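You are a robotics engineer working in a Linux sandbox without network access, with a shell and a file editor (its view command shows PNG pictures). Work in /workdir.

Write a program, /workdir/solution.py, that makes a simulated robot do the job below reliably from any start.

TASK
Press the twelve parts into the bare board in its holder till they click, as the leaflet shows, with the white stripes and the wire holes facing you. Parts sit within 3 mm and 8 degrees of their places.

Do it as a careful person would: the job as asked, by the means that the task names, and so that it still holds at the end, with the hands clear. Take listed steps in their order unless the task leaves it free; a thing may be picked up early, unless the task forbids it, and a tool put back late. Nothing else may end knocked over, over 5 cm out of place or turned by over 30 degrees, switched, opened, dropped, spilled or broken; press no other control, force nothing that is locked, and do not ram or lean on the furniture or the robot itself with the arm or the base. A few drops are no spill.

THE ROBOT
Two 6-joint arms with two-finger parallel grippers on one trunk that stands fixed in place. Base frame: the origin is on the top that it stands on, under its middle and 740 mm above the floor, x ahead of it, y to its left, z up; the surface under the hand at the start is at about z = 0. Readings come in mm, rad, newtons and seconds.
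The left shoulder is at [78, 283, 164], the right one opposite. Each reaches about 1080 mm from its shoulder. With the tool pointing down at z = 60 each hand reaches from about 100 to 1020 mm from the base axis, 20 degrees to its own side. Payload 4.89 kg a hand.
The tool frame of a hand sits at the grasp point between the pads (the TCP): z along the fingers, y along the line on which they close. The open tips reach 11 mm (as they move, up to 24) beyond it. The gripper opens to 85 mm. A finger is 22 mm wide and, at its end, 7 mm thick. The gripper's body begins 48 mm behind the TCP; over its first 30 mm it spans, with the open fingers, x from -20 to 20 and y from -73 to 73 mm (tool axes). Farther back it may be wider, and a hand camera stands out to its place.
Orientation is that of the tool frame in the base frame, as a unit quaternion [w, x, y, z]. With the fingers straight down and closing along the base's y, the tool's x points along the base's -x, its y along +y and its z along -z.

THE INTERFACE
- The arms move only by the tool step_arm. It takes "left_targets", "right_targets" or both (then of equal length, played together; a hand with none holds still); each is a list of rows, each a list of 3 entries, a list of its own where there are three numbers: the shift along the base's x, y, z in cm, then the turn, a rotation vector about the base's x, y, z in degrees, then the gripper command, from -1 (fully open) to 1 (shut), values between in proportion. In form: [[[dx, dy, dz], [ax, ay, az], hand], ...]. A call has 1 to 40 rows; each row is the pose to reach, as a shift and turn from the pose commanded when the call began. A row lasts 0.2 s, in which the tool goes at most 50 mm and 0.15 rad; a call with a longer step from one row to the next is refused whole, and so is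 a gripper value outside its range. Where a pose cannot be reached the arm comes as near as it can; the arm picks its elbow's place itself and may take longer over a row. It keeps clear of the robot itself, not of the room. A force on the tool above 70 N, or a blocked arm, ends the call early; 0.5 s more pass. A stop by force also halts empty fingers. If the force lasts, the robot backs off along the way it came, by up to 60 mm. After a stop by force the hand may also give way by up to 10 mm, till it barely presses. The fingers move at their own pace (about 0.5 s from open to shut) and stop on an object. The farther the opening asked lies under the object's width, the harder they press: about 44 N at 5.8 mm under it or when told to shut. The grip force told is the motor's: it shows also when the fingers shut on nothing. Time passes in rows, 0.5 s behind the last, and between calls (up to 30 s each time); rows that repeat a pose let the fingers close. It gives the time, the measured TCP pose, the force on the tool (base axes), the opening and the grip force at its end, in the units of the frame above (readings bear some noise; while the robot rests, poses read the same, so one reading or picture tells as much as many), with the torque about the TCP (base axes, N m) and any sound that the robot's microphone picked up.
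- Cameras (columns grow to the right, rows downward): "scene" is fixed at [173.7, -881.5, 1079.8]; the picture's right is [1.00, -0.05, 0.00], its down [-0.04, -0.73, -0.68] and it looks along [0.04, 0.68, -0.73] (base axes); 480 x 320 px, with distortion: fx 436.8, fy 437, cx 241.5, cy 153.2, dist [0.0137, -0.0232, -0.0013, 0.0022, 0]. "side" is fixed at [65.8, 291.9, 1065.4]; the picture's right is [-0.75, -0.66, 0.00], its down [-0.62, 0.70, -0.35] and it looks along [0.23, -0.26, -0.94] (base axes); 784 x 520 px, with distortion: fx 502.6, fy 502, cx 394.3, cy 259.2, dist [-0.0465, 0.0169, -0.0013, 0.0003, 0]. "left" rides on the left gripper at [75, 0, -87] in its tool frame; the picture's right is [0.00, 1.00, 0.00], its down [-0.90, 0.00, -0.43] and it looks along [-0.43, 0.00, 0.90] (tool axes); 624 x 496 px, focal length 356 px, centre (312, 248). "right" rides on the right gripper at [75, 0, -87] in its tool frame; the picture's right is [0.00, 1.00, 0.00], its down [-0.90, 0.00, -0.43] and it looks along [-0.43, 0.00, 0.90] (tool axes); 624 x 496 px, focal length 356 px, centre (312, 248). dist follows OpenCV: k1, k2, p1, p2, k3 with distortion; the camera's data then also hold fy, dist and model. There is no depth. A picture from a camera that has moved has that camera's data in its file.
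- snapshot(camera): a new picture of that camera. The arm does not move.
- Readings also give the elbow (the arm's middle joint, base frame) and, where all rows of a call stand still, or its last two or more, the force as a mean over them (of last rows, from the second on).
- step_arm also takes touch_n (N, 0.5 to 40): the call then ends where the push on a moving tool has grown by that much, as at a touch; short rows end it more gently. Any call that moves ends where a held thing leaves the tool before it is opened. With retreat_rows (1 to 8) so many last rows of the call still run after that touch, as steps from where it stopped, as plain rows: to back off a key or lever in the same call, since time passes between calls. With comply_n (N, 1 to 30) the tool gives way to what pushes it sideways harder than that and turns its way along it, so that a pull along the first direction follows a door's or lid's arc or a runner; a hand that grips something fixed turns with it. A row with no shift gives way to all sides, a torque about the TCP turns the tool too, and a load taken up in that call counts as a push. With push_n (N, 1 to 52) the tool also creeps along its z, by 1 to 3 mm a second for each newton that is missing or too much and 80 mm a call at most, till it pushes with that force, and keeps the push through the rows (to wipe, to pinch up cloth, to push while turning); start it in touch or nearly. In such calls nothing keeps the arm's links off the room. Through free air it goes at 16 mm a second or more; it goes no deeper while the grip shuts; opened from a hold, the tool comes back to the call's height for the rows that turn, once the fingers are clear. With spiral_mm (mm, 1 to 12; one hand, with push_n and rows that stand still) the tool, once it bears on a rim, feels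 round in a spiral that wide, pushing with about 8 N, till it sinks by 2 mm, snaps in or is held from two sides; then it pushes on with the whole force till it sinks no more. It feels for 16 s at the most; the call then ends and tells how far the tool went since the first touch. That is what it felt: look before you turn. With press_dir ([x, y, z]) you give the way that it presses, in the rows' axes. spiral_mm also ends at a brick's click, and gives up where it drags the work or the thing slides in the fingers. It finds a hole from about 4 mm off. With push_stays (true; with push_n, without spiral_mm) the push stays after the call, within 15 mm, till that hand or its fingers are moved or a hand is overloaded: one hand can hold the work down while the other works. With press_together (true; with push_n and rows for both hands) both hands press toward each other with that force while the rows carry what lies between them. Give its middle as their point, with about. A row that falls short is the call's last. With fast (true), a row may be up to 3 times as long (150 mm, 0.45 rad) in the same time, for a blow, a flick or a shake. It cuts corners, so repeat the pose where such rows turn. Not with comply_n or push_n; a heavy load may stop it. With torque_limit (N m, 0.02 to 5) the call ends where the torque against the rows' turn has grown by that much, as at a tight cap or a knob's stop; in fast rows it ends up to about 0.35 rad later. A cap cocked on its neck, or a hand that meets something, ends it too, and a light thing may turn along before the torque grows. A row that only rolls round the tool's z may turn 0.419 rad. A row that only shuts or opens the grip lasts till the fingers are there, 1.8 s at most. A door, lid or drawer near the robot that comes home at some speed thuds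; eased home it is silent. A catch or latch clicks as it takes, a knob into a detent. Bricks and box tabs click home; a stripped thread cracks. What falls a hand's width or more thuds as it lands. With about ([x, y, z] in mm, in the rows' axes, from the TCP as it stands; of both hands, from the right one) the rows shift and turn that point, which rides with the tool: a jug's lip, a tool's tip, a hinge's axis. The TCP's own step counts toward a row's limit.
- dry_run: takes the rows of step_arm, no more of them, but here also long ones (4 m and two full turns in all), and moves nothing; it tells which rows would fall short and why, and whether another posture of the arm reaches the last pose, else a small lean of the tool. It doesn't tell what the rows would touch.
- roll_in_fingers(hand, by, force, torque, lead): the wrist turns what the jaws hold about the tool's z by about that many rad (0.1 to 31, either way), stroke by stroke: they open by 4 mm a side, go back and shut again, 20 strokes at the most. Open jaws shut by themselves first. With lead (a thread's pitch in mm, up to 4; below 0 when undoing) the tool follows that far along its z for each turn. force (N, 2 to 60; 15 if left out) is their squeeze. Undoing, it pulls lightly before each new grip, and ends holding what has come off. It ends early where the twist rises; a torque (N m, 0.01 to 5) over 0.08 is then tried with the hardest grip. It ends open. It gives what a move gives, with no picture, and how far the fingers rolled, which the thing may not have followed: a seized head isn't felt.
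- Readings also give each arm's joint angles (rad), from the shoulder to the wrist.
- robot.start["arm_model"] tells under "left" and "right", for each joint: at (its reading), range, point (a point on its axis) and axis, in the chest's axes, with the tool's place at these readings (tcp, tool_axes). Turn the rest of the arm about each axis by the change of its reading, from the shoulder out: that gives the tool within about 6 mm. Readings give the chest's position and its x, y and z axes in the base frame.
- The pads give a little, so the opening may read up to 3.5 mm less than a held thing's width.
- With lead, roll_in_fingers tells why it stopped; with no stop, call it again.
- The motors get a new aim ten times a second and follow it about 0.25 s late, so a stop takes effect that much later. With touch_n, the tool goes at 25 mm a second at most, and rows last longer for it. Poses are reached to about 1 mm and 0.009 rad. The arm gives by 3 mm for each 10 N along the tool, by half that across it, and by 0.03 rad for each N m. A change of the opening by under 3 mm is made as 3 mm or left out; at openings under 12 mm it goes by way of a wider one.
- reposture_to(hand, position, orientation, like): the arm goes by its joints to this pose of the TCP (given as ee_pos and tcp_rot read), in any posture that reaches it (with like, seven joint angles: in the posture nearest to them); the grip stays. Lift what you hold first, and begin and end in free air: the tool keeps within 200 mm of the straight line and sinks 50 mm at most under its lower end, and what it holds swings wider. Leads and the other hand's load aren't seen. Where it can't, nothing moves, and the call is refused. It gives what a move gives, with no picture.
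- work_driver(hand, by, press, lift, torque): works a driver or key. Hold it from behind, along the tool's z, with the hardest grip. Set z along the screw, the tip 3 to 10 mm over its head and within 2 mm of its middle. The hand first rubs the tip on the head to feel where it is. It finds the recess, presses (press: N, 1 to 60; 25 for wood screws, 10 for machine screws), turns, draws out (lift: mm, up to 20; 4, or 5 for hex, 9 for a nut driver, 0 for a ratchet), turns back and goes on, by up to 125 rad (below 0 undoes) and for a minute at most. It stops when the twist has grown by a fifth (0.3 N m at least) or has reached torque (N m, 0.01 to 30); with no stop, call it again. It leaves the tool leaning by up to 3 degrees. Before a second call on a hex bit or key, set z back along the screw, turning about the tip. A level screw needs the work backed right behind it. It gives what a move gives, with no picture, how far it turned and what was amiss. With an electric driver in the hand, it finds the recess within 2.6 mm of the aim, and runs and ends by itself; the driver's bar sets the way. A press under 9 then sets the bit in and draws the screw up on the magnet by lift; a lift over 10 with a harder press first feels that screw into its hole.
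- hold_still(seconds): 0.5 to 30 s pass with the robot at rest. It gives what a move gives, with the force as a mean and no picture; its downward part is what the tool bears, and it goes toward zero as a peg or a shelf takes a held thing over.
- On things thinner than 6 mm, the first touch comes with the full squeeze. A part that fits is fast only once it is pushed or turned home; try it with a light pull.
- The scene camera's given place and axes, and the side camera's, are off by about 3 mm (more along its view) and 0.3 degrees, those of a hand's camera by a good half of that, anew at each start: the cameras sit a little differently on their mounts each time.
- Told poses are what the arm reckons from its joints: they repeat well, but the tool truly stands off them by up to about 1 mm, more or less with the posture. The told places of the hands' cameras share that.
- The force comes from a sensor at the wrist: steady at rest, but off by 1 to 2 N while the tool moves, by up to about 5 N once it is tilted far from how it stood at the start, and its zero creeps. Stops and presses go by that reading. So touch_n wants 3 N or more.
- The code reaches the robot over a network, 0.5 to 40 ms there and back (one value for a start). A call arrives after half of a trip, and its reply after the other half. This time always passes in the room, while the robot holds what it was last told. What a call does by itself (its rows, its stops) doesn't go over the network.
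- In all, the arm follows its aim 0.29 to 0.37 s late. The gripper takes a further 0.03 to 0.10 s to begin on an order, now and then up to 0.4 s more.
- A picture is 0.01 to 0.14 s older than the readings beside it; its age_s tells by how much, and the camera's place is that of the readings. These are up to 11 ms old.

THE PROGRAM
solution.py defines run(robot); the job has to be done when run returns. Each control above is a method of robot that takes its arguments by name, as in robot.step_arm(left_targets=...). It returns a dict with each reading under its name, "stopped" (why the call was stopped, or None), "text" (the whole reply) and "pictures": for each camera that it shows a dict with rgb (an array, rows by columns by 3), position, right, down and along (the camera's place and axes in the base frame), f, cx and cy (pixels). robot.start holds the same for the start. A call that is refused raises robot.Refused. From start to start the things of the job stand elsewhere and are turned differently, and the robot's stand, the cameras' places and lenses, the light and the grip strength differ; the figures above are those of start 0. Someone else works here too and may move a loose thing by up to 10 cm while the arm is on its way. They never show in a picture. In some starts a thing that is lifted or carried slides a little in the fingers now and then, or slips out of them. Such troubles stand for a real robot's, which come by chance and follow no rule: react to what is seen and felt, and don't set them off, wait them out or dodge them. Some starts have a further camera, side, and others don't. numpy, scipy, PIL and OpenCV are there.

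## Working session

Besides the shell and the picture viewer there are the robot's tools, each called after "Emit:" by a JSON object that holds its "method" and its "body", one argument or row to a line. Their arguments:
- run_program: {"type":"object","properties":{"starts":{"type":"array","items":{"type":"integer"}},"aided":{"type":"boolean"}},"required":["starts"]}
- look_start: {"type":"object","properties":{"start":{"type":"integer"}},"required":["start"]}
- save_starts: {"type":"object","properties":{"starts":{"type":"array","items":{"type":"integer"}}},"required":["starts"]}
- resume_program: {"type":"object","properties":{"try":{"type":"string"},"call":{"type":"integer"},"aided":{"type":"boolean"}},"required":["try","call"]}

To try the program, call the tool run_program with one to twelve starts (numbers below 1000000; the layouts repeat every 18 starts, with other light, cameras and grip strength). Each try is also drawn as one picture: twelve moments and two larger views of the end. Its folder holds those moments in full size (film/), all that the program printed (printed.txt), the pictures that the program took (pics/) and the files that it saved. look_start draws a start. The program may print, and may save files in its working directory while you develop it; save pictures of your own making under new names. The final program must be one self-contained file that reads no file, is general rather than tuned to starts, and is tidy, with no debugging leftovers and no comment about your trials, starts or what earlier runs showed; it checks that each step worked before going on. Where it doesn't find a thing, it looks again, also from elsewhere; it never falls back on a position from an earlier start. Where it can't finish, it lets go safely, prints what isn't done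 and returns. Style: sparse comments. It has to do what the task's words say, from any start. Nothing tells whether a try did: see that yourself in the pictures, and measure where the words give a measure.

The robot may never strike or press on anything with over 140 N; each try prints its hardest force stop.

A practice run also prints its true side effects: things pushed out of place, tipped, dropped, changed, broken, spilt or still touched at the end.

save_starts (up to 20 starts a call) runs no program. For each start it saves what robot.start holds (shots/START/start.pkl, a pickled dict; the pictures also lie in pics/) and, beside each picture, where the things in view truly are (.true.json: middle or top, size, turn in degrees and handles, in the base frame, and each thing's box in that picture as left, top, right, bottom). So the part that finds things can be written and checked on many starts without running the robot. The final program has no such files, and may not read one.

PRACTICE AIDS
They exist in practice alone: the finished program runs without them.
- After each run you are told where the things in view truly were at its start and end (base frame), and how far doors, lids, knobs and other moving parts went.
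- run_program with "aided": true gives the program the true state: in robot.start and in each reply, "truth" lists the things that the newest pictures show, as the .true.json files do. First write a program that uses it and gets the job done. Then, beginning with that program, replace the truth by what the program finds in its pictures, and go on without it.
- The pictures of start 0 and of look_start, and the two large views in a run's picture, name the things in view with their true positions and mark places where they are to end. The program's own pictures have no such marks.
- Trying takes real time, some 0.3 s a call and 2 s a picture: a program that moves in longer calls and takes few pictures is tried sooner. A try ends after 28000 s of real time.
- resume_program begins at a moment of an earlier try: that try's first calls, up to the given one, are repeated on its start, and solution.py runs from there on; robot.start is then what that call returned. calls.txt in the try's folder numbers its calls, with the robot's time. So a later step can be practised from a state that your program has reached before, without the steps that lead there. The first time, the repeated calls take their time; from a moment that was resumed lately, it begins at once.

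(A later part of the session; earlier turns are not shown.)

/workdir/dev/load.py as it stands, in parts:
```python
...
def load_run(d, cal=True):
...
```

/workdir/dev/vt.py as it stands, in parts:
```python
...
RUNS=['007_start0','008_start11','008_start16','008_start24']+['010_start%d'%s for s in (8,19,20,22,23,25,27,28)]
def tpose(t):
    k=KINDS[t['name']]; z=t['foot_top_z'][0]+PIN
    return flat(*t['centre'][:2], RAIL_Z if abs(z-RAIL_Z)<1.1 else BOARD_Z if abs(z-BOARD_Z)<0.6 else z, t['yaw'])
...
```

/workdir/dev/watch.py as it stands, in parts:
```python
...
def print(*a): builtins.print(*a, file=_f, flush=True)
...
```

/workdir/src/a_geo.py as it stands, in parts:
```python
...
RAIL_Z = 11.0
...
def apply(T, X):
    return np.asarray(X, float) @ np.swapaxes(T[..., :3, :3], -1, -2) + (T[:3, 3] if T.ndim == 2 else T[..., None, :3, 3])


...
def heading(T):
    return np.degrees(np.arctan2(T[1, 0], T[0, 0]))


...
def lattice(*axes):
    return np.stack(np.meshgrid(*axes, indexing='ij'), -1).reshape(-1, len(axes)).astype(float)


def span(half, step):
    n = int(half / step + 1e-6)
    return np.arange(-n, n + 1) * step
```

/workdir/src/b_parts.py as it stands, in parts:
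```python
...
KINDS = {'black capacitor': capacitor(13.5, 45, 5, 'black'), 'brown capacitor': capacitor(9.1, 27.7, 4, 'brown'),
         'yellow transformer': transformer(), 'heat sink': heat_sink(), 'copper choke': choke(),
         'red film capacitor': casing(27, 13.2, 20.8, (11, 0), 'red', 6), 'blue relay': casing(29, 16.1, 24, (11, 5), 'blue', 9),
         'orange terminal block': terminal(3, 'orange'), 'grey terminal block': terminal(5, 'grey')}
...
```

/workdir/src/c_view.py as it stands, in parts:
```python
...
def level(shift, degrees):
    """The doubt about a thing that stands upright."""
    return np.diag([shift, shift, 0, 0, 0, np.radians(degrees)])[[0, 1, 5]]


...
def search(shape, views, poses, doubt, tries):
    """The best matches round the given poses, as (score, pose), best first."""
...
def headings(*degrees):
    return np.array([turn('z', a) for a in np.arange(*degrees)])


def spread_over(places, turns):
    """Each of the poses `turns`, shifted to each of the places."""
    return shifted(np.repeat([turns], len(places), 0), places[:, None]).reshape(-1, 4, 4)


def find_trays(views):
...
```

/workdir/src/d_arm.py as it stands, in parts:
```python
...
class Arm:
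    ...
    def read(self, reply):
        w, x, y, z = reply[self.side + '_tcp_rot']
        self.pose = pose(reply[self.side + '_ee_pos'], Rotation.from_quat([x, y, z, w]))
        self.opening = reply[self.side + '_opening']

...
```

```bash
cd /workdir; for f in dev/aid.py dev/watch.py dev/vt.py dev/cases.py tmp/e1.py tmp/e2.py tmp/t.py tmp/t2.py tmp/h4.py tmp/h5.py; do echo "=== $f"; cat $f; done; ls runs
```

```text
=== dev/aid.py
import pickle, time, json
np.set_printoptions(precision=2, suppress=True, linewidth=170)
def true_pose(t):
    return flat(*t['centre'][:2], RAIL_Z if abs(t['foot_top_z'][0] - 6.5) < 1.1 else t['foot_top_z'][0] + PIN, t['yaw'])
def fill(bench, truth):
    bench.parts = [Part(t['name'], true_pose(t)) for t in truth if t['name'] in KINDS]
    bench.trays = [flat(*t['centre'][:2], 0, t['yaw']) for t in truth if 'tray' in t['name']]
    bench.leaflet = [flat(*t['centre'][:2], 0, t['yaw']) for t in truth if 'leaflet' in t['name']][0]
def all_truth(s):
    import glob
    out = []
    for f in sorted(glob.glob(f'/workdir/shots/{s}/pics/*.true.json')):
        for t in json.load(open(f))['things']:
            if not any(u['name'] == t['name'] and u['centre'] == t['centre'] for u in out): out.append(t)
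    return out
TRAYS = {0:((231,337,7),(320,-293,-9)),1:((189,224,18),(257,-375,-11)),2:((289,309,-24),(249,-324,-13)),3:((303,353,17),(269,-291,25)),4:((309,353,-14),(279,-319,22)),5:((335,320,15),(228,-302,-16)),6:((260,417,-2),(149,-216,-1)),7:((327,413,5),(220,-207,30)),8:((303,324,25),(325,-279,12)),9:((218,246,6),(322,-406,-4)),10:((354,455,-9),(178,-201,10)),11:((221,152,4),(246,-516,17)),12:((242,331,23),(204,-277,-2)),13:((324,416,5),(192,-201,-29)),14:((358,461,1),(274,-186,-23)),15:((261,357,-5),(327,-316,-4)),16:((254,407,13),(206,-250,8)),17:((298,416,14),(165,-193,-16))}
BOARDS = [(310,20),(310,-80),(260,-30),(310,20),(310,20),(310,20),(260,70),(310,120),(310,20),(310,-80),(310,120),(310,-180),(310,20),(310,120),(310,120),(310,20),(210,70),(310,120)]
GRID = [{'black': (-68, 38, 0), 'blue': (0, 38, 0), 'yellow': (68, 38, 90), 'orange': (-68, -38, 0), 'brown': (0, -38, 90), 'copper': (68, -38, 0)},
        {'heat': (-68, 38, 0), 'brown': (0, 38, 0), 'black': (68, 38, -90), 'red': (-68, -38, 90), 'grey': (0, -38, 0), 'blue': (68, -38, 0)}]
FULL = {n.split()[0]: n for n in KINDS}
def layout(bench, s):
    bench.trays = [flat(x, y, 0, a - 90) for x, y, a in TRAYS[s]]
    bench.parts = [Part(FULL[k], T @ flat(g[0], g[1], RAIL_Z, g[2])) for T, G in zip(bench.trays, GRID) for k, g in G.items()]
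    bench.board = flat(*BOARDS[s], BOARD_Z, -90)
    bench.leaflet = [flat(*t['centre'][:2], 0, t['yaw']) for t in all_truth(s) if 'leaflet' in t['name']][0]
def park_pose(arm): return pose((400, 1.15 * arm.base[1], 330)) @ DOWN
=== dev/watch.py
import builtins
_f = open('dev.txt', 'w')
def print(*a): builtins.print(*a, file=_f, flush=True)
class Spy:
    def __init__(s, robot):
        s.robot = robot; s.start = robot.start; s.Refused = robot.Refused; s.log = []; s.tag = ''; s.truth = robot.start.get('truth'); s.n = 0; s.time = 0
    def __getattr__(s, name):
        def call(**kw):
            r = getattr(s.robot, name)(**kw); s.n += 1; s.time = r.get('time_s', s.time)
            if name == 'snapshot':
                s.truth = r.get('truth'); h = kw['camera']; p = dict(r['pictures'][h]); p['png'] = cv2.imencode('.png', p.pop('rgb'))[1]
                s.log.append(dict(tag=s.tag, hand=h, pic=p, read=s.last, truth=s.truth, n=s.n))
            elif name == 'dry_run':
                if 'fall short' in r['text']: print('   dry', r['text'][:130])
            else:
                s.last = {k: v for k, v in r.items() if k not in ('pictures', 'text', 'truth')}
                ex = [l for l in r['text'].split('\n') if not l.startswith(('left_', 'right_', 'chest', 'time_s', 'head pan', 'hardest press', 'stops so far')) and 'joints allow' not in l and 'sank and bears' not in l and 'since the first' not in l and l != 'heard: snap']
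                if ex: print('   !!', s.n, round(s.time), ex)
            return r
        return call


import zlib, traceback
DROP = 0.0
def brief(T): return '[%.0f %.0f %.0f] yaw %.0f tilt %.0f' % (*T[:3, 3], heading(T), tilt(T))
_settle, _search, _any = settle, search, find_any_way_up
LAST = {}
def settle(kind, views, start, doubt, *a):
    s, T = _settle(kind, views, start, doubt, *a); LAST.update(score=s, d=T[:3, 3] - start[:3, 3], a=angle(T, start)); return s, T
def search(shape, views, poses, doubt, tries):
    r = _search(shape, views, poses, doubt, tries)
    if tries == 6: print('     tile', ['%.2f %s' % (s, apply(T, shape.middle).round()) for s, T in r[:3]])
    return r
def find_any_way_up(kind, views, middle):
    s, T = _any(kind, views, middle); print('     close %.2f' % s, brief(T), 'views', len(views)); return s, T
Plain = Job
class Job(Plain):
    def __init__(s, robot):
        super().__init__(robot); s.spy = robot; robot.job = s; s.rng = np.random.default_rng(zlib.crc32(robot.start['pictures']['left']['rgb'].tobytes())); s.drops = 0
    def truth(s, part, T=None):
        c = apply(part.pose if T is None else T, part.kind.middle)
        for l in s.spy.log[::-1][:30]:
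            t = [t for t in l['truth'] or [] if t['name'] == part.name and norm(t['centre'] - c) < 40]
            if t:
                t = min(t, key=lambda t: norm(t['centre'] - c)); P = part.pose if T is None else T
                return t['centre'] - c, (t['yaw'] - heading(P) + 180) % 360 - 180, t['tilt'] - tilt(P)
        return np.full(3, 99.), 0, 0
    def err(s, part, T=None):
        d, a, t = s.truth(part, T)
        if part.kind.front is None: a = (a + 90) % 180 - 90
        return 'err %s yaw %.1f tilt %.1f' % (d.round(1), a, t)
    def last(s): return 's %.2f d %s a %.1f' % (LAST['score'], LAST['d'].round(1), LAST['a'])
    def tagged(s, tag, f, *a, **extra):
        old, s.spy.tag, n = s.spy.tag, tag, len(s.spy.log)
        try: return f(*a)
        finally:
            s.spy.tag = old
            for l in s.spy.log[n:]:
                if l['tag'] == tag: l.update(extra)
    def overview(s): return s.tagged('over', super().overview)
    def measure_board(s, arm, near):
        s.tagged('board', super().measure_board, arm, near); print('board', arm.side, arm.board[:2, 3], '%.2f' % heading(arm.board))
    def find_furniture(s, views):
        super().find_furniture(views); print('trays', [brief(T) for T in s.bench.trays], 'leaflet', None if s.bench.leaflet is None else brief(s.bench.leaflet))
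    def take_stock(s):
        s.tagged('tray', super().take_stock); print('stock', len(s.bench.parts), dict(s.missing()), 'call', s.spy.n, 't', round(s.spy.time))
        for p in s.bench.parts:
            d, a, t = s.truth(p)
            if p.state == 'loose' and (tilt(p.pose) > .1 or norm(d) > 3.3 or abs(a if p.kind.front is not None else (a + 90) % 180 - 90) > 3): print('   STOCK', p.name, brief(p.pose), s.err(p))
    def hunt(s, name, hints):
        print('   hunt', name, np.round(hints).tolist()); return s.tagged('hunt', super().hunt, name, hints, name=name)
    def choose(s, name, goals):
        t0 = time.process_time(); part, plan = super().choose(name, goals)
        print('==', name, plan.arm.side, 'w %.0f lean %.0f>%.0f cost %.1f' % (plan.width, 180 - tilt(part.pose @ plan.grasp), 180 - tilt(plan.goal @ plan.grasp), plan.cost),
              '' if any(plan.goal is g for g in goals) else 'DETOUR ' + brief(plan.goal), 'call', s.spy.n, 't', round(s.spy.time), 'cpu %.0f' % (time.process_time() - t0))
        return part, plan
    def take(s, part):
        try: s.tagged('pre', super().take, part, name=part.name, guess=part.pose)
        finally: print('   pre', s.last(), s.err(part), 'open', part.arm.opening)
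    def measure_grasp(s, part, widely):
        s.tagged('hover', super().measure_grasp, part, widely, name=part.name, guess=part.arm.pose @ inv(part.grasp))
        print('   hover', s.last(), s.err(part, part.arm.pose @ inv(part.grasp)))
    def press(s, part, goal):
        n = s.spy.n; super().press(part, goal); print('   press', 'SNAP' if part.arm.clicked else 'NOSNAP', s.spy.n - n, ((part.arm.pose @ inv(part.grasp))[:3, 3] - goal[:3, 3]).round(1))
    def sits(s, part):
        r = s.tagged('after', super().sits, part, name=part.name, guess=part.pose); print('   seat', r, s.last(), s.err(part)); return r
    def carry(s, part, goal):
        arm = part.arm
        if s.rng.random() < DROP and s.drops < 4 and tilt(part.pose) < .1:
            s.drops += 1; path = s.bench.route(arm, arm.pose, shifted(goal @ part.grasp, HOVER * UP), part.width, part)
            arm.follow(path[:max(2, int(len(path) * s.rng.uniform(.1, 1)))]); print('   INJECT drop at', arm.pose[:3, 3]); arm.grip(part.width + 12); arm.grip(0); raise Trouble('dropped')
        super().carry(part, goal)
_run = run
def run(robot):
    spy = Spy(robot)
    try: _run(spy); print('END', spy.time, 'cpu', time.process_time())
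    except Exception: print(traceback.format_exc()); raise
    finally: pickle.dump(dict(log=spy.log, cal={a.side: (a.board, a.mount) for a in spy.job.arms}), open('log.pkl', 'wb'))
=== dev/vt.py
exec(open('/workdir/dev/load.py').read())
RUNS=['007_start0','008_start11','008_start16','008_start24']+['010_start%d'%s for s in (8,19,20,22,23,25,27,28)]
def tpose(t):
    k=KINDS[t['name']]; z=t['foot_top_z'][0]+PIN
    return flat(*t['centre'][:2], RAIL_Z if abs(z-RAIL_Z)<1.1 else BOARD_Z if abs(z-BOARD_Z)<0.6 else z, t['yaw'])
def parts_in(v): return [(t['name'],tpose(t)) for t in v.l['truth'] if t['name'] in KINDS and t['tilt']<4]
def crop(v,c,r=32,n=300,draw=(),gamma=.7):
    q=v.project(c); d=norm(c-v.camera[:3,3]); h=r*v.focal/d
    M=np.array([[n/2/h,0,n/2-q[0]*n/2/h],[0,n/2/h,n/2-q[1]*n/2/h]])
    im=cv2.warpAffine(v.rgb,M,(n,n),flags=cv2.INTER_CUBIC); im=(255*(im/255.)**gamma).astype(np.uint8)
    for k,T,col in draw:
        s=k.sight(apply(inv(T),v.camera[:3,3])); p=v.project(apply(T,s.points[:3,:len(s.length)].T))@M[:,:2].T+M[:,2]
        for a in p: cv2.circle(im,(int(round(a[0])),int(round(a[1]))),0,col,-1)
    return im
=== dev/cases.py
exec(open('/workdir/dev/vt.py').read())
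import os
def build(dirs):
    out=[]
    for d in dirs:
        V=load_run(d); by={}
        for v in V:
            if 'case' in v.l: by.setdefault(v.l['case'],[]).append(v)
        for c,vs in by.items():
            l=vs[-1].l
            if 'true' not in l: continue
            out.append(dict(run=d,case=c,name=l['name'],true=l['true'],hint=l['hint'],known=l['known'],trays=l['trays'],board=vs[0].board,
              views=[dict(tag=v.tag,pic={k:x for k,x in v.l['pic'].items()},read=v.l['read'],hand=v.l['hand'],mount=v.arm.mount,white=v.arm.white) for v in vs]))
    return out
def mkview(l):
    p=dict(l['pic']); p['rgb']=cv2.imdecode(p['png'],1)
    a=FakeArm(l['hand'],l['read'],l['mount']); a.white=l['white']
    v=View(p,a,False); v.tag=l['tag']; return v
def views_of(c,*tags): return [mkview(l) for l in c['views'] if l['tag'] in tags]
CF='/workdir/tmp/cases.pkl'
if not os.path.exists(CF): pickle.dump(build(sorted(os.path.basename(os.path.dirname(f)) for f in glob.glob('/workdir/runs/*/dev.txt') if 'case 1 ' in open(f).read())),open(CF,'wb'))
CASES=pickle.load(open(CF,'rb'))
GT={}
for _f in glob.glob('/workdir/tmp/gt[01].pkl'): GT.update(pickle.load(open(_f,'rb')))
def rot_err(k,T,G):
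    """degrees off, up to the part's symmetry; and the axis error"""
    a=min(angle(T,G@turn('z',s)) for s in ((0,) if k.front is not None else (0,180)))
    return a,np.degrees(np.arccos(np.clip(T[:3,2]@G[:3,2],-1,1)))
def mkbench(c):
    b=Bench([]); b.board=c['board']; b.trays=c['trays']; b.parts=[]
    for n,T,st in c['known']:
        p=Part(n,T); p.state=st; b.parts.append(p)
    return b
=== tmp/e1.py
exec(open('/workdir/dev/cases.py').read())
import sys
for i,c in list(enumerate(CASES))[int(sys.argv[1])::2]:
    k=KINDS[c['name']]; G=GT[i][1]; m=apply(G,k.middle); rng=np.random.default_rng(i); out=[]
    for V in (views_of(c,'close'),views_of(c,'close','side')):
        t0=time.time(); s,T=find_any_way_up(k,V,m+rng.normal(size=3)*3)
        out.append('%.2f d%.1f r%3.0f ax%3.0f t%.0f'%(s,norm(apply(T,k.middle)-m),*rot_err(k,T,G),time.time()-t0))
    print(i,c['name'][:6],' | '.join(out))
=== tmp/e2.py
exec(open('/workdir/dev/cases.py').read())
import sys
res=[]
for i,c in list(enumerate(CASES))[int(sys.argv[1])::2]:
    b=mkbench(c); b.parts.append(Part(c['name'],GT[i][1])); m=b.parts[-1].middle; V=views_of(c,'close','side')
    for name in ('black capacitor','grey terminal block','heat sink','brown capacitor')[:1+3*(i%4<2)]:
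        k=KINDS[name]
        turns = (headings(0, 360, 20)[:, None] @ rests(k)[np.r_[:2, 2:len(rests(k)):1 + k.rounded]]).reshape(-1, 4, 4)
        places=b.surface(m+lattice(span(70,5),span(70,5),[0])); places=places[box_gap(np.c_[places+10*UP,0*places[:,0]][:,None],b.part_boxes(),-100)>8]+2*UP
        r=search(k,V[:3],spread_over(places,turns),loose(3,9),3)
        s,T=max((refine(k,V,T,loose(1.5,4)) for _,T in r),key=lambda x:x[0])
        res.append((i,name,r[0][0],s,T))
pickle.dump(res,open('tmp/f%s.pkl'%sys.argv[1],'wb'))
=== tmp/t.py
exec(open('/workdir/dev/vt.py').read())
import sys
cv2.setNumThreads(1)
res=[]; rng=np.random.default_rng(1)
def dy(T,G): return (heading(T)-heading(G)+180)%360-180
for r in RUNS[int(sys.argv[1])::2]:
    V=load_run(r); O=[v for v in V if v.tag=='tray']
    th=[t for v in V[:20] if v.tag in('over','tray') for t in v.l['truth']]
    for W in (O[:3],O[3:6]):
        c=W[0].camera; aim=c[:3,3]+c[:3,2]*250
        for n,G in {(t['name'],t['centre'][1]//20):(t['name'],tpose(t)) for t in th if t['name'] in KINDS and norm(t['centre'][:2]-aim[:2])<125}.values():
            k=KINDS[n]
            if k.front is None: continue
            s,T=settle(k,W,G@turn('z',rng.normal()*5),level(1.5,3)); T2,m=facing(k,W,T); res.append((r,'tray',n,s,T[:3,3]-G[:3,3],dy(T,G),0,dy(T2,G),m))
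    for v in V:
        if v.tag not in('pre','hover','after'): continue
        n=v.l['name']; k=KINDS[n]; G=v.l['guess']
        t=[t for t in v.l['truth'] if t['name']==n and t['tilt']<10 and norm(t['centre'][:2]-G[:2,3])<10]
        if not t: continue
        t=t[0]; Tt=flat(*t['centre'][:2],t['foot_top_z'][0]+PIN,t['yaw'])
        if v.tag=='pre': s,T=settle(k,[v],G@flat(*rng.normal(size=2)*1.2,0,rng.normal()*3),level(2,4))
        if v.tag=='after': continue
        if v.tag=='hover':
            g=(inv(G)@v.tool)[:3,:3].T; z=np.zeros(3); up=G[2,:3]
            D=np.array([[*up*2.5,*z],[*g[0]*.4,*z],[*g[1]*.4,*z],[*z,*UP*.01]])
            P=np.array([shifted(G,-d*UP) for d in range(0,13,2)]); s,T=settle(k,[v],P[(judge(k,[v],P,1.0)-.004*np.arange(7)).argmax()],D)
        T2,m=facing(k,[v],T) if k.front is not None else (T,0)
        res.append((r,v.tag,n,s,T[:3,3]-Tt[:3,3],dy(T,Tt),tilt(T)-t['tilt'],dy(T2,Tt),m))
pickle.dump(res,open('tmp/res%s.pkl'%sys.argv[1],'wb'))
=== tmp/t2.py
import pickle,numpy as np
np.set_printoptions(precision=2, suppress=True, linewidth=170)
R=pickle.load(open('tmp/res0.pkl','rb'))+pickle.load(open('tmp/res1.pkl','rb'))
for tag in('tray','pre','hover','after'):
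  for name in sorted({r[2] for r in R}):
    g=[r for r in R if r[1]==tag and r[2]==name]
    if not g: continue
    s=np.array([r[3] for r in g]); d=np.array([r[4] for r in g]); a=np.array([r[5] for r in g]); f=np.array([r[7] for r in g]); m=np.array([r[8] for r in g]); ok=abs(f)<20
    print('%-5s %-6s n=%d s %.2f %.2f xy %.1f/%.1f z %.1f/%.1f yaw %.1f tilt %.1f'%(tag,name[:6],len(g),s.min(),np.median(s),np.median(np.hypot(*d.T[:2])),np.hypot(*d.T[:2]).max(),np.median(d[:,2]),abs(d[:,2]).max(),abs(a).max(),max(abs(r[6]) for r in g)),*(('face',np.sort(m[ok])[:3],'med %.2f'%np.median(m),'wrong',m[~ok]) if m.any() else ()))
=== tmp/h4.py
__name__='x'
exec(open('/workdir/tmp/h2.py').read())
rows={}; rng=np.random.default_rng(0)
for h in H:
    v=mk(h); k=KINDS[h[1]]; g=h[5]['guess']; out=[]
    y=v.tool[:3,1]; lat=unit(np.cross(y,UP))
    spin=turn('z',rng.uniform(-15,15)*k.rounded)
    for G,hk in ((g,False),(shifted(g,rng.uniform(0,12)*UP)@spin,False),(shifted(g,rng.uniform(-6,6)*lat+(v.tool[:3,:3]@h[2])[2]*UP)@spin,True)):
        T=find_in_hand(k,v,G,hk)
        if T is None: print('none',h[:2]); T=G
        t=h[6]; e=np.r_[t['centre'][:2],t['foot_top_z'][0]+PIN]-T[:3,3]
        out+=[abs(e@lat),abs(e[2]),abs((t['yaw']-heading(T)+90)%180-90)]
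    rows.setdefault(h[1],[]).append(out)
    if max(out[::3])>3 or max(out[2::3])>3: print(h[0],h[1],np.round(out,1),'lean %.0f'%(180-tilt(v.tool)))
for n,r in rows.items():
    r=np.array(r); print(n[:12].ljust(12),'mean',r.mean(0).round(1),'max',r.max(0).round(1))
=== tmp/h5.py
__name__='x'
exec(open('/workdir/tmp/h2.py').read())
ims=[]
for h in H:
    if not KINDS[h[1]].rounded: continue
    v=mk(h); k=KINDS[h[1]]; g=h[5]['guess']; t=h[6]; out=[]
    for a in (-25,-12,0,12,25):
        T=find_in_hand(k,v,g@turn('z',a),False); out.append((t['yaw']-heading(T)+90)%180-90)
    if max(np.abs(out))>2.5:
        print(h[0],h[1],np.round(out,1)); ims.append(crop(v,apply(g,[0,0,k.size[2]-5]),22,300))
save('h',grid(ims[:8],4))
002_start0
003_start0
004_start8
005_start3
006_start0
007_start0
008_start11
008_start16
008_start24
008_start8
009_start0
010_start19
010_start20
010_start22
010_start23
010_start25
010_start27
010_start28
010_start8
011_start0
011_start22
011_start27
012_start22
013_start101
013_start102
013_start103
013_start104
013_start105
013_start106
014_start30
014_start31
014_start32
014_start33
015_start33
016_start34
016_start36
016_start37
016_start39
016_start41
017_start36
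```

```bash
cd /workdir; cat dev/load.py; export OMP_NUM_THREADS=1; (time (python tmp/t.py 0 & python tmp/t.py 1; wait)) 2>&1 | tail -4; python tmp/t2.py; cat tmp/h2.py | head -30
```

```text
import glob
for _f in sorted(glob.glob('/workdir/src/*.py')): exec(compile(open(_f).read(), _f, 'exec'))
exec(open('/workdir/dev/aid.py').read())
def save(n,im): cv2.imwrite('/workdir/tmp/'+n+'.png',im[...,::-1] if im.ndim==3 else im)
def grid(ims,n):
    ims=list(ims)
    while len(ims)%n: ims.append(ims[0]*0)
    return np.vstack([np.hstack(ims[i:i+n]) for i in range(0,len(ims),n)])
class FakeArm:
    def __init__(s, side, read, mount):
        w, x, y, z = read[side + '_tcp_rot']; s.side = side
        s.pose = pose(read[side + '_ee_pos'], Rotation.from_quat([x, y, z, w])); s.opening = read[side + '_opening']; s.mount = mount
def load_run(d, cal=True):
    D = pickle.load(open(f'/workdir/runs/{d}/log.pkl', 'rb')); out = []
    for l in D['log']:
        if 'left_tcp_rot' not in l['read']:
            q = l['pic']; C = pose(q['position'], Rotation.from_matrix(np.array([q['right'], q['down'], q['along']]).T))
            a = np.radians(25.4); T = C @ inv(pose(CAMERA, np.array([[0, 1, 0], [-np.cos(a), 0, -np.sin(a)], [-np.sin(a), 0, np.cos(a)]]).T))
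            w = [float(t.split(' w ')[1].split()[0]) for t in open(f'/workdir/runs/{d}/printed.txt') if t.startswith('==') and int(t.split('call ')[1].split()[0]) < l['n']]
            l['read'] = {l['hand'] + '_ee_pos': T[:3, 3], l['hand'] + '_tcp_rot': np.roll(Rotation.from_matrix(T[:3, :3]).as_quat(), 1),
                         l['hand'] + '_opening': w[-1] + {'pre': 11, 'after': 10, 'hover': 0, 'lost': 0}[l['tag']] if l['tag'] in ('pre', 'after', 'hover', 'lost') else 85}
        p = dict(l['pic']); p['rgb'] = cv2.imdecode(p['png'], 1)
        v = View(p, FakeArm(l['hand'], l['read'], D['cal'][l['hand']][1] if cal else np.eye(4)), False); v.l = l; v.tag = l['tag']; v.board = D['cal'][l['hand']][0]; v.run = d; out.append(v)
    for h in ('left', 'right'):
        P = np.vstack([v.rgb[:300:4, ::4].reshape(-1, 3) for v in out if v.arm.side == h][:3]).astype(np.float32)
        L = P.sum(1); lo, hi = np.percentile(L, [45, 75]); w = np.median(P[(L >= lo) & (L <= hi)], 0)
        for v in out:
            if v.arm.side == h: v.arm.white = w; v.holding = v.tag == 'hover'
    return out

real	0m37.727s
user	1m12.427s
sys	0m1.931s
tray  black  n=24 s 0.48 0.52 xy 0.9/2.1 z 0.0/0.0 yaw 1.3 tilt 0.0 face [0.59 0.61 0.64] med 0.75 wrong []
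tray  brown  n=24 s 0.48 0.51 xy 0.7/1.7 z 0.0/0.0 yaw 1.8 tilt 0.0 face [0.77 0.79 0.8 ] med 0.85 wrong []
tray  grey t n=12 s 0.61 0.63 xy 0.5/1.2 z -0.0/0.0 yaw 0.5 tilt 0.0 face [0.14 0.17 0.18] med 0.24 wrong []
tray  orange n=12 s 0.59 0.64 xy 0.8/1.2 z 0.0/0.0 yaw 1.4 tilt 0.0 face [0.1  0.16 0.18] med 0.21 wrong []
pre   black  n=23 s 0.55 0.60 xy 0.8/1.5 z -0.5/0.5 yaw 1.0 tilt 0.0 face [0.16 0.24 0.25] med 0.33 wrong []
pre   blue r n=24 s 0.54 0.87 xy 0.9/1.6 z -0.5/0.5 yaw 1.6 tilt 0.0
pre   brown  n=24 s 0.53 0.60 xy 0.7/1.5 z -0.5/0.5 yaw 3.4 tilt 0.0 face [0.1  0.14 0.15] med 0.37 wrong []
pre   copper n=13 s 0.50 0.56 xy 0.8/2.2 z -0.5/0.5 yaw 0.7 tilt 0.0
pre   grey t n=12 s 0.57 0.64 xy 0.9/1.9 z -0.5/0.5 yaw 0.8 tilt 0.0 face [0. 0. 0.] med 0.00 wrong []
pre   heat s n=12 s 0.52 0.64 xy 0.8/1.6 z -0.5/0.5 yaw 0.6 tilt 0.0
pre   orange n=12 s 0.59 0.72 xy 1.1/1.4 z -0.5/0.5 yaw 1.4 tilt 0.0 face [0. 0. 0.] med 0.04 wrong []
pre   red fi n=12 s 0.69 0.83 xy 0.6/1.2 z -0.5/0.5 yaw 1.6 tilt 0.0
pre   yellow n=12 s 0.63 0.65 xy 1.1/1.6 z -0.5/0.5 yaw 0.6 tilt 0.0
hover black  n=23 s 0.53 0.59 xy 0.9/2.2 z 0.4/1.1 yaw 1.2 tilt 0.5 face [0.   0.11 0.11] med 0.26 wrong [0.02 0.05 0.04]
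hover blue r n=24 s 0.49 0.67 xy 0.8/2.2 z -0.7/6.1 yaw 1.7 tilt 0.9
hover brown  n=24 s 0.37 0.43 xy 0.8/1.5 z 0.5/1.4 yaw 2.1 tilt 0.9 face [0.08 0.12 0.12] med 0.22 wrong [0.12 0.04 0.14 0.  ]
hover copper n=11 s 0.38 0.49 xy 0.9/1.9 z -0.1/2.0 yaw 0.5 tilt 0.4
hover grey t n=12 s 0.48 0.50 xy 0.9/2.0 z 0.1/3.8 yaw 1.2 tilt 0.8 face [0. 0. 0.] med 0.00 wrong []
hover heat s n=12 s 0.30 0.64 xy 0.9/1.4 z 0.8/1.4 yaw 0.8 tilt 0.8
hover orange n=11 s 0.48 0.55 xy 1.0/2.1 z -0.3/3.4 yaw 1.3 tilt 0.6 face [0. 0. 0.] med 0.04 wrong []
hover red fi n=12 s 0.57 0.71 xy 0.8/2.0 z -0.3/2.2 yaw 1.5 tilt 0.8
hover yellow n=12 s 0.49 0.52 xy 1.0/1.8 z -0.2/1.2 yaw 0.3 tilt 1.8
exec(open('/workdir/dev/vt.py').read())
H=pickle.load(open('tmp/H.pkl','rb'))
def mk(h):
    l=h[5]; p=dict(l['pic']); p['rgb']=cv2.imdecode(p['png'],1)
    a=FakeArm(l['hand'],l['read'],l['mount']); a.white=l['white']
    return View(p,a,True)
def old(kind,v,T):
    views=[v]
    slid = np.array([shifted(T, -drop * UP) for drop in range(0, 13, 2)])
    T = slid[(judge(kind, views, slid, 1.0) - 0.004 * np.arange(7)).argmax()]
    x, y, _ = (inv(T)@v.tool)[:3, :3].T
    doubt = np.c_[[2.5 * T[2, :3], 0.4 * x, 0.4 * y, 0 * x], [0 * x, 0 * x, 0 * x, 0.01 * UP]]
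    return settle(kind, views, T, doubt)
def err(h,v,T):
    k=KINDS[h[1]]; t=h[6]; c=apply(T,[0,0,(k.size[2]-PIN)/2])
    return v.tool[:3,:3].T@(t['centre']-c),(t['yaw']-heading(T)+90)%180-90,t['tilt']-tilt(T)
if __name__=='__main__':
  ims=[]
  for h in H:
    v=mk(h); k=KINDS[h[1]]; s,T=old(k,v,h[5]['guess']); e,a,ti=err(h,v,T)
    if norm(e)>2.6 or abs(a)>2.5:
        print(h[0],h[1],'%.2f'%s,e.round(1),'%.1f %.1f'%(a,ti),'lean %.0f'%(180-tilt(v.tool)))
        t=h[6]; TT=flat(*t['centre'][:2],t['foot_top_z'][0]+PIN,t['yaw'])
        ims.append(crop(v,apply(T,k.middle),36,320,[(k,T,(255,0,0)),(k,TT,(0,255,0))]))
  save('h',grid(ims[:12],4))
```

```bash
cd /workdir; export OMP_NUM_THREADS=1; cat > tmp/s1.py <<'E'
exec(open('/workdir/dev/vt.py').read())
import sys
cv2.setNumThreads(1)
res=[]
for r in RUNS[int(sys.argv[1])::2]:
    V=load_run(r); O=[v for v in V if v.tag=='tray']
    th=[t for v in V[:20] if v.tag in('over','tray') for t in v.l['truth']]
    trays=find_trays([v for v in V if v.tag=='over'][:5])
    for W in (O[:3],O[3:6]):
        c=W[0].camera; aim=c[:3,3]+c[:3,2]*250
        tray=min(trays,key=lambda T:norm(T[:3,3]-aim))
        tr=list({(t['name'],t['centre'][1]//20):(t['name'],tpose(t)) for t in th if t['name'] in KINDS and norm(t['centre'][:2]-tray[:2,3])<125}.values())
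        places = apply(tray, lattice(span(92, 4), span(62, 4), [RAIL_Z]))
        for name,kind in KINDS.items():
            poses = spread_over(places, headings(0, 360 if kind.rounded else 180, 15))
            for s,T in search(kind, W, poses, level(2.5, 8), 3):
                n,G=min(tr,key=lambda x:norm(x[1][:2,3]-T[:2,3])); d=norm(G[:2,3]-T[:2,3])
                res.append((r,name,s,n,d,(heading(T)-heading(G)+90)%180-90))
pickle.dump(res,open('tmp/s%s.pkl'%sys.argv[1],'wb'))
E
(time (python tmp/s1.py 0 & python tmp/s1.py 1; wait)) 2>&1 | tail -4
cat > tmp/s2.py <<'E'
import pickle,numpy as np
R=pickle.load(open('tmp/s0.pkl','rb'))+pickle.load(open('tmp/s1.pkl','rb'))
for name in sorted({r[1] for r in R}):
    g=[r for r in R if r[1]==name]
    best={}
    for r in g:
        if r[3]==name and r[4]<3: best[(r[0],round(r[4],0)*0)]=max(best.get((r[0],0),0),r[2])
    t=sorted(best.values()); on=sorted([(round(r[2],2),r[3][:5]) for r in g if r[3]!=name and r[4]<22])[-2:]; off=sorted([r[2] for r in g if r[4]>=22])[-2:]
    print(name[:8],'true',np.round(t[:3],2),len(t),'on other',on,'off',np.round(off,2))
E
python tmp/s2.py; (python tmp/h4.py > tmp/o0 & python tmp/h5.py > tmp/o1; wait); cat tmp/o0 tmp/o1
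```

```text
real	1m50.115s
user	3m32.653s
sys	0m1.055s
black ca true [0.51 0.51 0.51] 12 on other [] off []
blue rel true [0.75 0.76 0.76] 12 on other [(np.float64(0.36), 'red f'), (np.float64(0.36), 'red f')] off []
brown ca true [0.5  0.51 0.51] 12 on other [] off []
copper c true [0.49 0.49 0.5 ] 12 on other [(np.float64(0.23), 'orang'), (np.float64(0.25), 'orang')] off []
grey ter true [0.55 0.56 0.57] 12 on other [(np.float64(0.17), 'yello')] off [0.34 0.37]
heat sin true [0.42 0.44 0.44] 12 on other [(np.float64(0.32), 'black'), (np.float64(0.32), 'black')] off [0.32 0.34]
orange t true [0.57 0.57 0.59] 12 on other [(np.float64(0.28), 'grey '), (np.float64(0.29), 'grey ')] off []
red film true [0.75 0.77 0.78] 12 on other [(np.float64(0.35), 'blue '), (np.float64(0.36), 'blue ')] off []
yellow t true [0.48 0.49 0.5 ] 12 on other [(np.float64(0.17), 'heat '), (np.float64(0.17), 'heat ')] off [0.16 0.17]
008_start16 brown capacitor [0.7 0.2 2.1 0.4 0.6 1.8 3.9 0.1 3.3] lean 10
008_start16 blue relay [0.3 1.7 0.5 0.1 1.5 0.5 3.6 0.4 0.6] lean 30
010_start19 brown capacitor [1.2 0.6 0.2 1.  0.9 0.7 4.1 0.2 0.6] lean 10
010_start20 copper choke [0.5 0.9 0.3 0.4 1.1 0.3 4.6 0.5 0.5] lean 20
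010_start22 red film capacitor [1.7 1.2 1.2 1.  0.1 0.8 5.1 0.7 0.6] lean 10
010_start22 brown capacitor [1.3 1.2 0.3 0.8 1.1 0.2 3.9 0.  0.1] lean 10
010_start25 brown capacitor [0.8 0.5 0.2 0.7 0.5 0.1 4.9 0.3 0.5] lean 10
010_start27 copper choke [0.1 0.3 0.3 0.1 0.2 0.3 9.1 0.3 0.2] lean 0
011_start0 grey terminal block [0.4 1.  0.7 0.7 1.7 0.7 5.8 0.4 0.7] lean 10
011_start22 black capacitor [3.3 6.8 0.5 3.7 7.1 0.3 1.5 0.3 0.3] lean 0
black capaci mean [0.5 0.9 0.4 0.5 1.4 0.4 0.9 0.4 0.4] max [3.3 6.8 1.2 3.7 7.1 0.9 2.5 0.8 1.4]
yellow trans mean [0.5 0.9 0.1 0.5 1.2 0.1 1.  0.4 0.1] max [1.3 2.1 0.3 1.1 3.1 0.3 2.2 0.8 0.3]
heat sink    mean [0.4 0.6 0.4 0.5 0.9 0.4 0.9 0.5 0.4] max [0.8 1.3 0.8 1.2 2.  0.8 2.4 0.8 0.8]
copper choke mean [0.5 0.7 0.2 0.4 0.7 0.2 1.9 0.3 0.2] max [1.4 1.6 0.3 1.6 1.3 0.4 9.1 0.8 0.5]
red film cap mean [0.6 1.  0.3 0.5 0.8 0.3 1.  0.4 0.3] max [1.7 1.9 1.2 1.  3.8 1.3 5.1 0.7 0.6]
brown capaci mean [0.6 0.7 0.6 0.4 0.8 0.8 1.7 0.3 0.7] max [2.1 1.3 2.1 1.2 2.  2.1 4.9 0.9 3.3]
blue relay   mean [0.6 1.5 0.4 0.6 1.  0.4 0.9 0.4 0.4] max [1.6 7.6 0.8 1.4 3.2 1.  3.6 0.7 1. ]
grey termina mean [0.6 1.1 0.4 0.6 1.6 0.4 1.3 0.5 0.4] max [1.6 2.6 1.2 1.1 7.4 1.2 5.8 0.8 1.1]
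orange termi mean [1.  1.2 0.6 0.7 0.9 0.6 1.2 0.4 0.7] max [2.1 3.7 2.  1.9 4.5 2.  2.1 0.6 1.8]
008_start16 brown capacitor [1.  2.7 2.1 0.2 2.2]
```

```bash
cd /workdir; grep -n "class Kind" -A18 tmp/good_013.py; cat runs/014_start3*/dev.txt | grep -v "^   pre\|^   hover" | head -150
```

```text
180:class Kind(Shape):
181-    """A sort of part.
182-
183-    `grips` gives, for a grip along x and along y: width, half length, bottom and top. `front` holds pairs of a light
184-    and a dark point, with their normals, that tell the part's front. `lines` holds closer pairs, for round parts.
185-    `plain` is the least score at which the part counts as plainly seen.
186-    """
187-
188-    def __init__(self, size, pins, solids, grips=None, front=None, lines=None, plain=0.39):
189-        self.size, self.front, self.lines, self.rounded = np.array(size, float), front, lines, lines is not None
190-        self.plain, (w, d, h) = plain, size
191-        self.grips = grips or [(w, d / 2, 0, h), (d, w / 2, 0, h)]
192-        self.pins = np.unique(lattice([-pins[0], pins[0]], [-pins[1], pins[1]], [0]) + 0.0, axis=0)
193-        super().__init__(solids + [(None, block(0.6, 0.6, (-PIN, 0.5)) + pin) for pin in self.pins])
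194-
195-
196-def capacitor(r, h, pin, paint):
197-    shoulder = (r, h - 0.11 * r), (0.915 * r, h)
198-    stripe = lathe((r - 1, 1.4), (r + 0.1, 1.4), *np.add(shoulder, 0.1), (0.72 * r, h + 0.1), degrees=span(26, 13))
trays ['[204 -275 0] yaw 88 tilt 0', '[246 334 0] yaw 113 tilt 0'] leaflet [573 -88 0] yaw -98 tilt 0
board right [309.66  20.59] -90.10
board left [311.38  20.58] -90.08
   dry right hand would fall short: row 14, 15, 16, 17, 18, 19, 20, 21, 22, 23, 24, 25 (row 14: the arm would meet the robot's body; shor
stock 12 {} call 77 t 140
== black capacitor left w 27 lean 20>20 cost 4.9  call 80 t 154 cpu 3
   seat True s 0.51 d [-0.3  0.   0. ] a 0.5 err [-1.5 -0.5 -0.4] yaw 0.1 tilt -0.0
== black capacitor right w 27 lean 10>10 cost 4.8  call 98 t 192 cpu 1
   seat True s 0.55 d [ 0.  -0.4  0. ] a 0.8 err [ 0.3 -0.5 -0.4] yaw 0.1 tilt 0.0
== yellow transformer left w 34 lean 0>0 cost 1.3  call 116 t 229 cpu 1
   !! 123 241 ['stopped in row 5 (left hand): the held thing left the tool; the commanded pose is now the measured one']
the left hand stopped in row 5 (left hand): the held thing left the tool; the commanded pose is now the measured one
trays ['[241 334 0] yaw 113 tilt 0', '[203 -276 0] yaw 88 tilt 0'] leaflet [572 -87 0] yaw -98 tilt 0
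   hunt yellow transformer [[304.0, 283.0, 112.0]]
     tile ['0.54 [301. 302.  25.]', '0.54 [301. 302.  25.]', '0.37 [301. 305.  22.]']
     close 0.58 [302 300 9] yaw -174 tilt 7 views 3
stock 12 {} call 189 t 372
   STOCK yellow transformer [302 300 9] yaw -174 tilt 7 err [-1.1 -0.7  0.9] yaw 0.3 tilt 0.8
== yellow transformer left w 34 lean 19>20 cost 12.9  call 190 t 372 cpu 0
   seat True s 0.61 d [ 0.1 -0.1 -0. ] a 0.1 err [-1.4 -0.5  0.2] yaw 0.1 tilt -0.0
== heat sink right w 20 lean 0>0 cost 0.5  call 208 t 418 cpu 1
   seat True s 0.60 d [0.  0.3 0. ] a 0.5 err [ 0.5 -0.5  0.4] yaw 0.1 tilt 0.0
== copper choke left w 15 lean 10>10 cost 1.6  call 226 t 452 cpu 0
   seat True s 0.50 d [ 0.4 -0.   0. ] a 2.2 err [-1.5 -0.6 -0. ] yaw 0.1 tilt -0.0
== red film capacitor right w 13 lean 10>10 cost 3.8  call 244 t 482 cpu 0
   seat True s 0.61 d [0.2 0.1 0. ] a 0.8 err [ 0.3 -0.6 -0.1] yaw 0.1 tilt 0.0
== brown capacitor right w 18 lean 10>10 cost 2.3  call 260 t 512 cpu 4
   seat True s 0.49 d [0.1 0.2 0. ] a 0.8 err [ 0.5 -0.6  0.3] yaw 2.1 tilt 0.0
== brown capacitor left w 18 lean 20>20 cost 5.9  call 278 t 548 cpu 1
   INJECT drop at [329.1  68.2 127.2]
dropped
trays ['[241 333 0] yaw 113 tilt 0', '[203 -276 0] yaw 88 tilt 0'] leaflet [572 -88 0] yaw -98 tilt 0
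   hunt brown capacitor [[333.0, 72.0, 108.0]]
     tile ['0.51 [324.  67.  38.]', '0.44 [323.  61.  38.]', '0.25 [327.  61.  46.]']
     close 0.48 [326 78 39] yaw 172 tilt 91 views 3
stock 12 {} call 353 t 693
   STOCK brown capacitor [326 78 39] yaw 172 tilt 91 err [-0.9 -0.3  0.4] yaw 0.8 tilt -1.2
there is no way to take a brown capacitor
trays ['[241 334 0] yaw 113 tilt 0', '[203 -276 0] yaw 88 tilt 0'] leaflet [572 -88 0] yaw -98 tilt 0
   hunt brown capacitor [[325.0, 66.0, 39.0]]
     tile ['0.51 [324.  67.  37.]', '0.45 [323.  61.  37.]', '0.30 [328.  66.  43.]']
     close 0.47 [326 78 39] yaw 172 tilt 91 views 3
stock 12 {} call 417 t 841
   STOCK brown capacitor [326 78 39] yaw 172 tilt 91 err [-0.6 -0.2  0. ] yaw 1.1 tilt -1.1
there is no way to take a brown capacitor
trays ['[241 334 0] yaw 113 tilt 0', '[203 -276 0] yaw 88 tilt 0'] leaflet [572 -88 0] yaw -98 tilt 0
   hunt brown capacitor [[325.0, 66.0, 39.0]]
     tile ['0.51 [324.  67.  38.]', '0.45 [326.  66.  39.]', '0.44 [323.  61.  38.]']
     close 0.47 [327 78 39] yaw 172 tilt 91 views 3
stock 12 {} call 481 t 988
   STOCK brown capacitor [327 78 39] yaw 172 tilt 91 err [-1.  -0.4  0.3] yaw 0.6 tilt -1.0
there is no way to take a brown capacitor
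trays ['[241 333 0] yaw 113 tilt 0', '[203 -276 0] yaw 88 tilt 0'] leaflet [572 -87 0] yaw -98 tilt 0
   hunt brown capacitor [[325.0, 66.0, 39.0]]
     tile ['0.51 [324.  67.  37.]', '0.44 [323.  58.  37.]', '0.33 [324.  67.  38.]']
     close 0.47 [326 78 39] yaw 172 tilt 91 views 3
stock 12 {} call 545 t 1138
   STOCK brown capacitor [326 78 39] yaw 172 tilt 91 err [-0.7 -0.3  0.4] yaw 1.0 tilt -1.2
there is no way to take a brown capacitor
trays ['[241 333 0] yaw 113 tilt 0', '[203 -276 0] yaw 88 tilt 0'] leaflet [572 -88 0] yaw -98 tilt 0
   hunt brown capacitor [[325.0, 66.0, 39.0]]
     tile ['0.51 [324.  67.  38.]', '0.46 [325.  67.  39.]', '0.44 [323.  61.  37.]']
     close 0.47 [327 78 39] yaw 172 tilt 91 views 3
stock 12 {} call 609 t 1289
   STOCK brown capacitor [327 78 39] yaw 172 tilt 91 err [-0.9 -0.3  0.4] yaw 1.2 tilt -0.7
there is no way to take a brown capacitor
trays ['[203 -276 0] yaw 88 tilt 0', '[241 333 0] yaw 112 tilt 0'] leaflet [572 -88 0] yaw -98 tilt 0
   hunt brown capacitor [[325.0, 66.0, 39.0]]
     tile ['0.51 [322.  67.  39.]', '0.47 [324.  67.  40.]', '0.45 [321.  62.  39.]']
     close 0.48 [325 78 40] yaw 172 tilt 91 views 3
stock 12 {} call 671 t 1427
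   STOCK brown capacitor [325 78 40] yaw 172 tilt 91 err [ 1.  -0.4 -1. ] yaw 0.7 tilt -1.0
there is no way to take a brown capacitor
trays ['[241 333 0] yaw 113 tilt 0', '[203 -276 0] yaw 88 tilt 0'] leaflet [572 -88 0] yaw -98 tilt 0
   hunt brown capacitor [[323.0, 66.0, 40.0]]
     tile ['0.51 [324.  67.  38.]', '0.46 [326.  67.  39.]', '0.43 [323.  58.  38.]']
     close 0.48 [326 78 39] yaw 172 tilt 91 views 3
stock 12 {} call 733 t 1556
   STOCK brown capacitor [326 78 39] yaw 172 tilt 91 err [-0.6 -0.2  0.2] yaw 1.0 tilt -1.0
there is no way to take a brown capacitor
trays ['[241 333 -0] yaw 113 tilt 0', '[203 -276 -0] yaw 88 tilt 0'] leaflet [572 -87 0] yaw -98 tilt 0
   hunt brown capacitor [[325.0, 66.0, 39.0]]
     tile ['0.52 [324.  67.  36.]', '0.45 [323.  58.  37.]', '0.33 [328.  66.  42.]']
     close 0.47 [326 78 39] yaw 172 tilt 91 views 3
stock 12 {} call 797 t 1692
   STOCK brown capacitor [326 78 39] yaw 172 tilt 91 err [-0.7 -0.3 -0. ] yaw 1.3 tilt -1.1
there is no way to take a brown capacitor
trays ['[241 334 0] yaw 112 tilt 0', '[203 -276 0] yaw 88 tilt 0'] leaflet [572 -88 0] yaw -98 tilt 0
   hunt brown capacitor [[325.0, 66.0, 39.0]]
     tile ['0.50 [324.  67.  38.]', '0.43 [323.  58.  38.]', '0.28 [328.  66.  44.]']
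     close 0.48 [326 78 39] yaw 172 tilt 91 views 3
stock 12 {} call 861 t 1826
   STOCK brown capacitor [326 78 39] yaw 172 tilt 91 err [-0.8 -0.3  0.5] yaw 1.0 tilt -1.1
there is no way to take a brown capacitor
trays ['[241 333 0] yaw 112 tilt 0', '[203 -276 0] yaw 88 tilt 0'] leaflet [572 -88 0] yaw -98 tilt 0
   hunt brown capacitor [[325.0, 66.0, 38.0]]
     tile ['0.52 [324.  67.  37.]', '0.44 [323.  60.  37.]', '0.32 [328.  66.  43.]']
     close 0.47 [326 78 39] yaw 172 tilt 92 views 3
stock 12 {} call 925 t 1961
   STOCK brown capacitor [326 78 39] yaw 172 tilt 92 err [-0.9 -0.4  0.2] yaw 0.8 tilt -1.5
Stopped: the brown capacitor cannot be fitted. Not fitted: brown capacitor, blue relay, blue relay, orange terminal block, grey terminal block
END 1972.5 cpu 435.761008754
trays ['[193 -202 0] yaw 61 tilt 0', '[322 419 0] yaw 95 tilt 0'] leaflet [607 109 0] yaw -88 tilt 0
board right [310.67 120.12] -90.20
board left [309.81 119.18] -89.92
stock 12 {} call 74 t 137
== black capacitor left w 27 lean 0>0 cost 1.9  call 77 t 151 cpu 3
   seat True s 0.44 d [ 0.1 -0.1  0. ] a 1.6 err [ 0.4  0.8 -0.4] yaw -0.1 tilt 0.0
== black capacitor right w 27 lean 20>20 cost 5.0  call 95 t 190 cpu 1
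   seat True s 0.57 d [0.7 1.3 0. ] a 1.3 err [-0.8  0.1 -0.4] yaw 1.2 tilt 0.0
== yellow transformer left w 34 lean 0>0 cost 1.4  call 113 t 228 cpu 0
   seat True s 0.51 d [-0.2  0.2  0. ] a 0.2 err [0.2 0.8 0.1] yaw -0.1 tilt 0.0
== heat sink right w 20 lean 0>0 cost 0.5  call 131 t 262 cpu 1
   seat True s 0.59 d [-0.1  0.3  0. ] a 0.8 err [-0.4  0.1  0.4] yaw 0.2 tilt 0.0
== copper choke left w 15 lean 10>10 cost 3.0  call 149 t 297 cpu 1
   seat True s 0.48 d [-0.7 -0.6 -0. ] a 0.9 err [ 0.3  0.8 -0. ] yaw -0.1 tilt 0.0
== red film capacitor right w 13 lean 0>0 cost 1.7  call 167 t 330 cpu 0
   seat True s 0.64 d [ 0.2 -0.   0. ] a 0.2 err [-0.8 -0.1 -0.1] yaw 0.2 tilt 0.0
== brown capacitor right w 18 lean 10>10 cost 2.1  call 183 t 360 cpu 4
   seat True s 0.43 d [-0.1  0.2  0. ] a 2.2 err [-0.5 -0.1  0.3] yaw 0.2 tilt 0.0
== brown capacitor left w 18 lean 10>10 cost 3.8  call 201 t 402 cpu 2
   seat True s 0.49 d [-0.1 -0.1  0. ] a 0.6 err [0.1 0.8 0.3] yaw -0.1 tilt 0.0
== blue relay left w 16 lean 0>0 cost 2.0  call 217 t 432 cpu 1
   seat True s 0.63 d [0.  0.2 0. ] a 0.2 err [0.2 0.9 0.2] yaw -0.1 tilt 0.0
== blue relay right w 16 lean 20>20 cost 5.5  call 235 t 468 cpu 0
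   seat True s 0.61 d [ 0.3 -1.   0. ] a 0.3 err [-0.6 -0.3  0.2] yaw 0.2 tilt 0.0
== orange terminal block left w 20 lean 10>10 cost 4.3  call 253 t 503 cpu 0
   seat True s 0.64 d [0.6 0.1 0. ] a 0.2 err [0.3 0.9 0.3] yaw -0.1 tilt 0.0
== grey terminal block right w 14 lean 10>10 cost 1.8  call 271 t 531 cpu 0
   seat True s 0.59 d [0.3 0.2 0. ] a 2.1 err [-0.3 -0.3  0.3] yaw -0.8 tilt 0.0
END 564.2 cpu 42.609529602
trays ['[357 465 0] yaw 91 tilt 0', '[275 -184 0] yaw 67 tilt 0'] leaflet [583 246 0] yaw -83 tilt 0
board right [310.46 121.15] -89.82
board left [310.76 119.6 ] -89.97
stock 12 {} call 72 t 136
== black capacitor left w 27 lean 0>0 cost 1.9  call 73 t 136 cpu 3
   INJECT drop at [394.9 528.1 113.9]
dropped
trays ['[274 -184 0] yaw 67 tilt 0', '[358 461 0] yaw 91 tilt 0'] leaflet [584 246 0] yaw -84 tilt 0
stock 12 {} call 125 t 242
== black capacitor left w 27 lean 0>0 cost 1.9  call 126 t 242 cpu 3
   INJECT drop at [400.8 300.2 113.8]
dropped
trays ['[274 -184 0] yaw 68 tilt 0', '[358 461 0] yaw 91 tilt 0'] leaflet [584 246 0] yaw -84 tilt 0
   hunt black capacitor [[401.0, 300.0, 90.0]]
     tile ['0.47 [404. 372.  13.]', '0.47 [403. 371.  15.]', '0.46 [404. 371.  13.]']
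     close 0.44 [387 371 6] yaw 96 tilt 91 views 3
stock 12 {} call 197 t 400
   STOCK black capacitor [387 371 6] yaw 96 tilt 91 err [99. 99. 99.] yaw 0.0 tilt 0.0
== black capacitor right w 27 lean 10>10 cost 3.1  call 200 t 416 cpu 2
```

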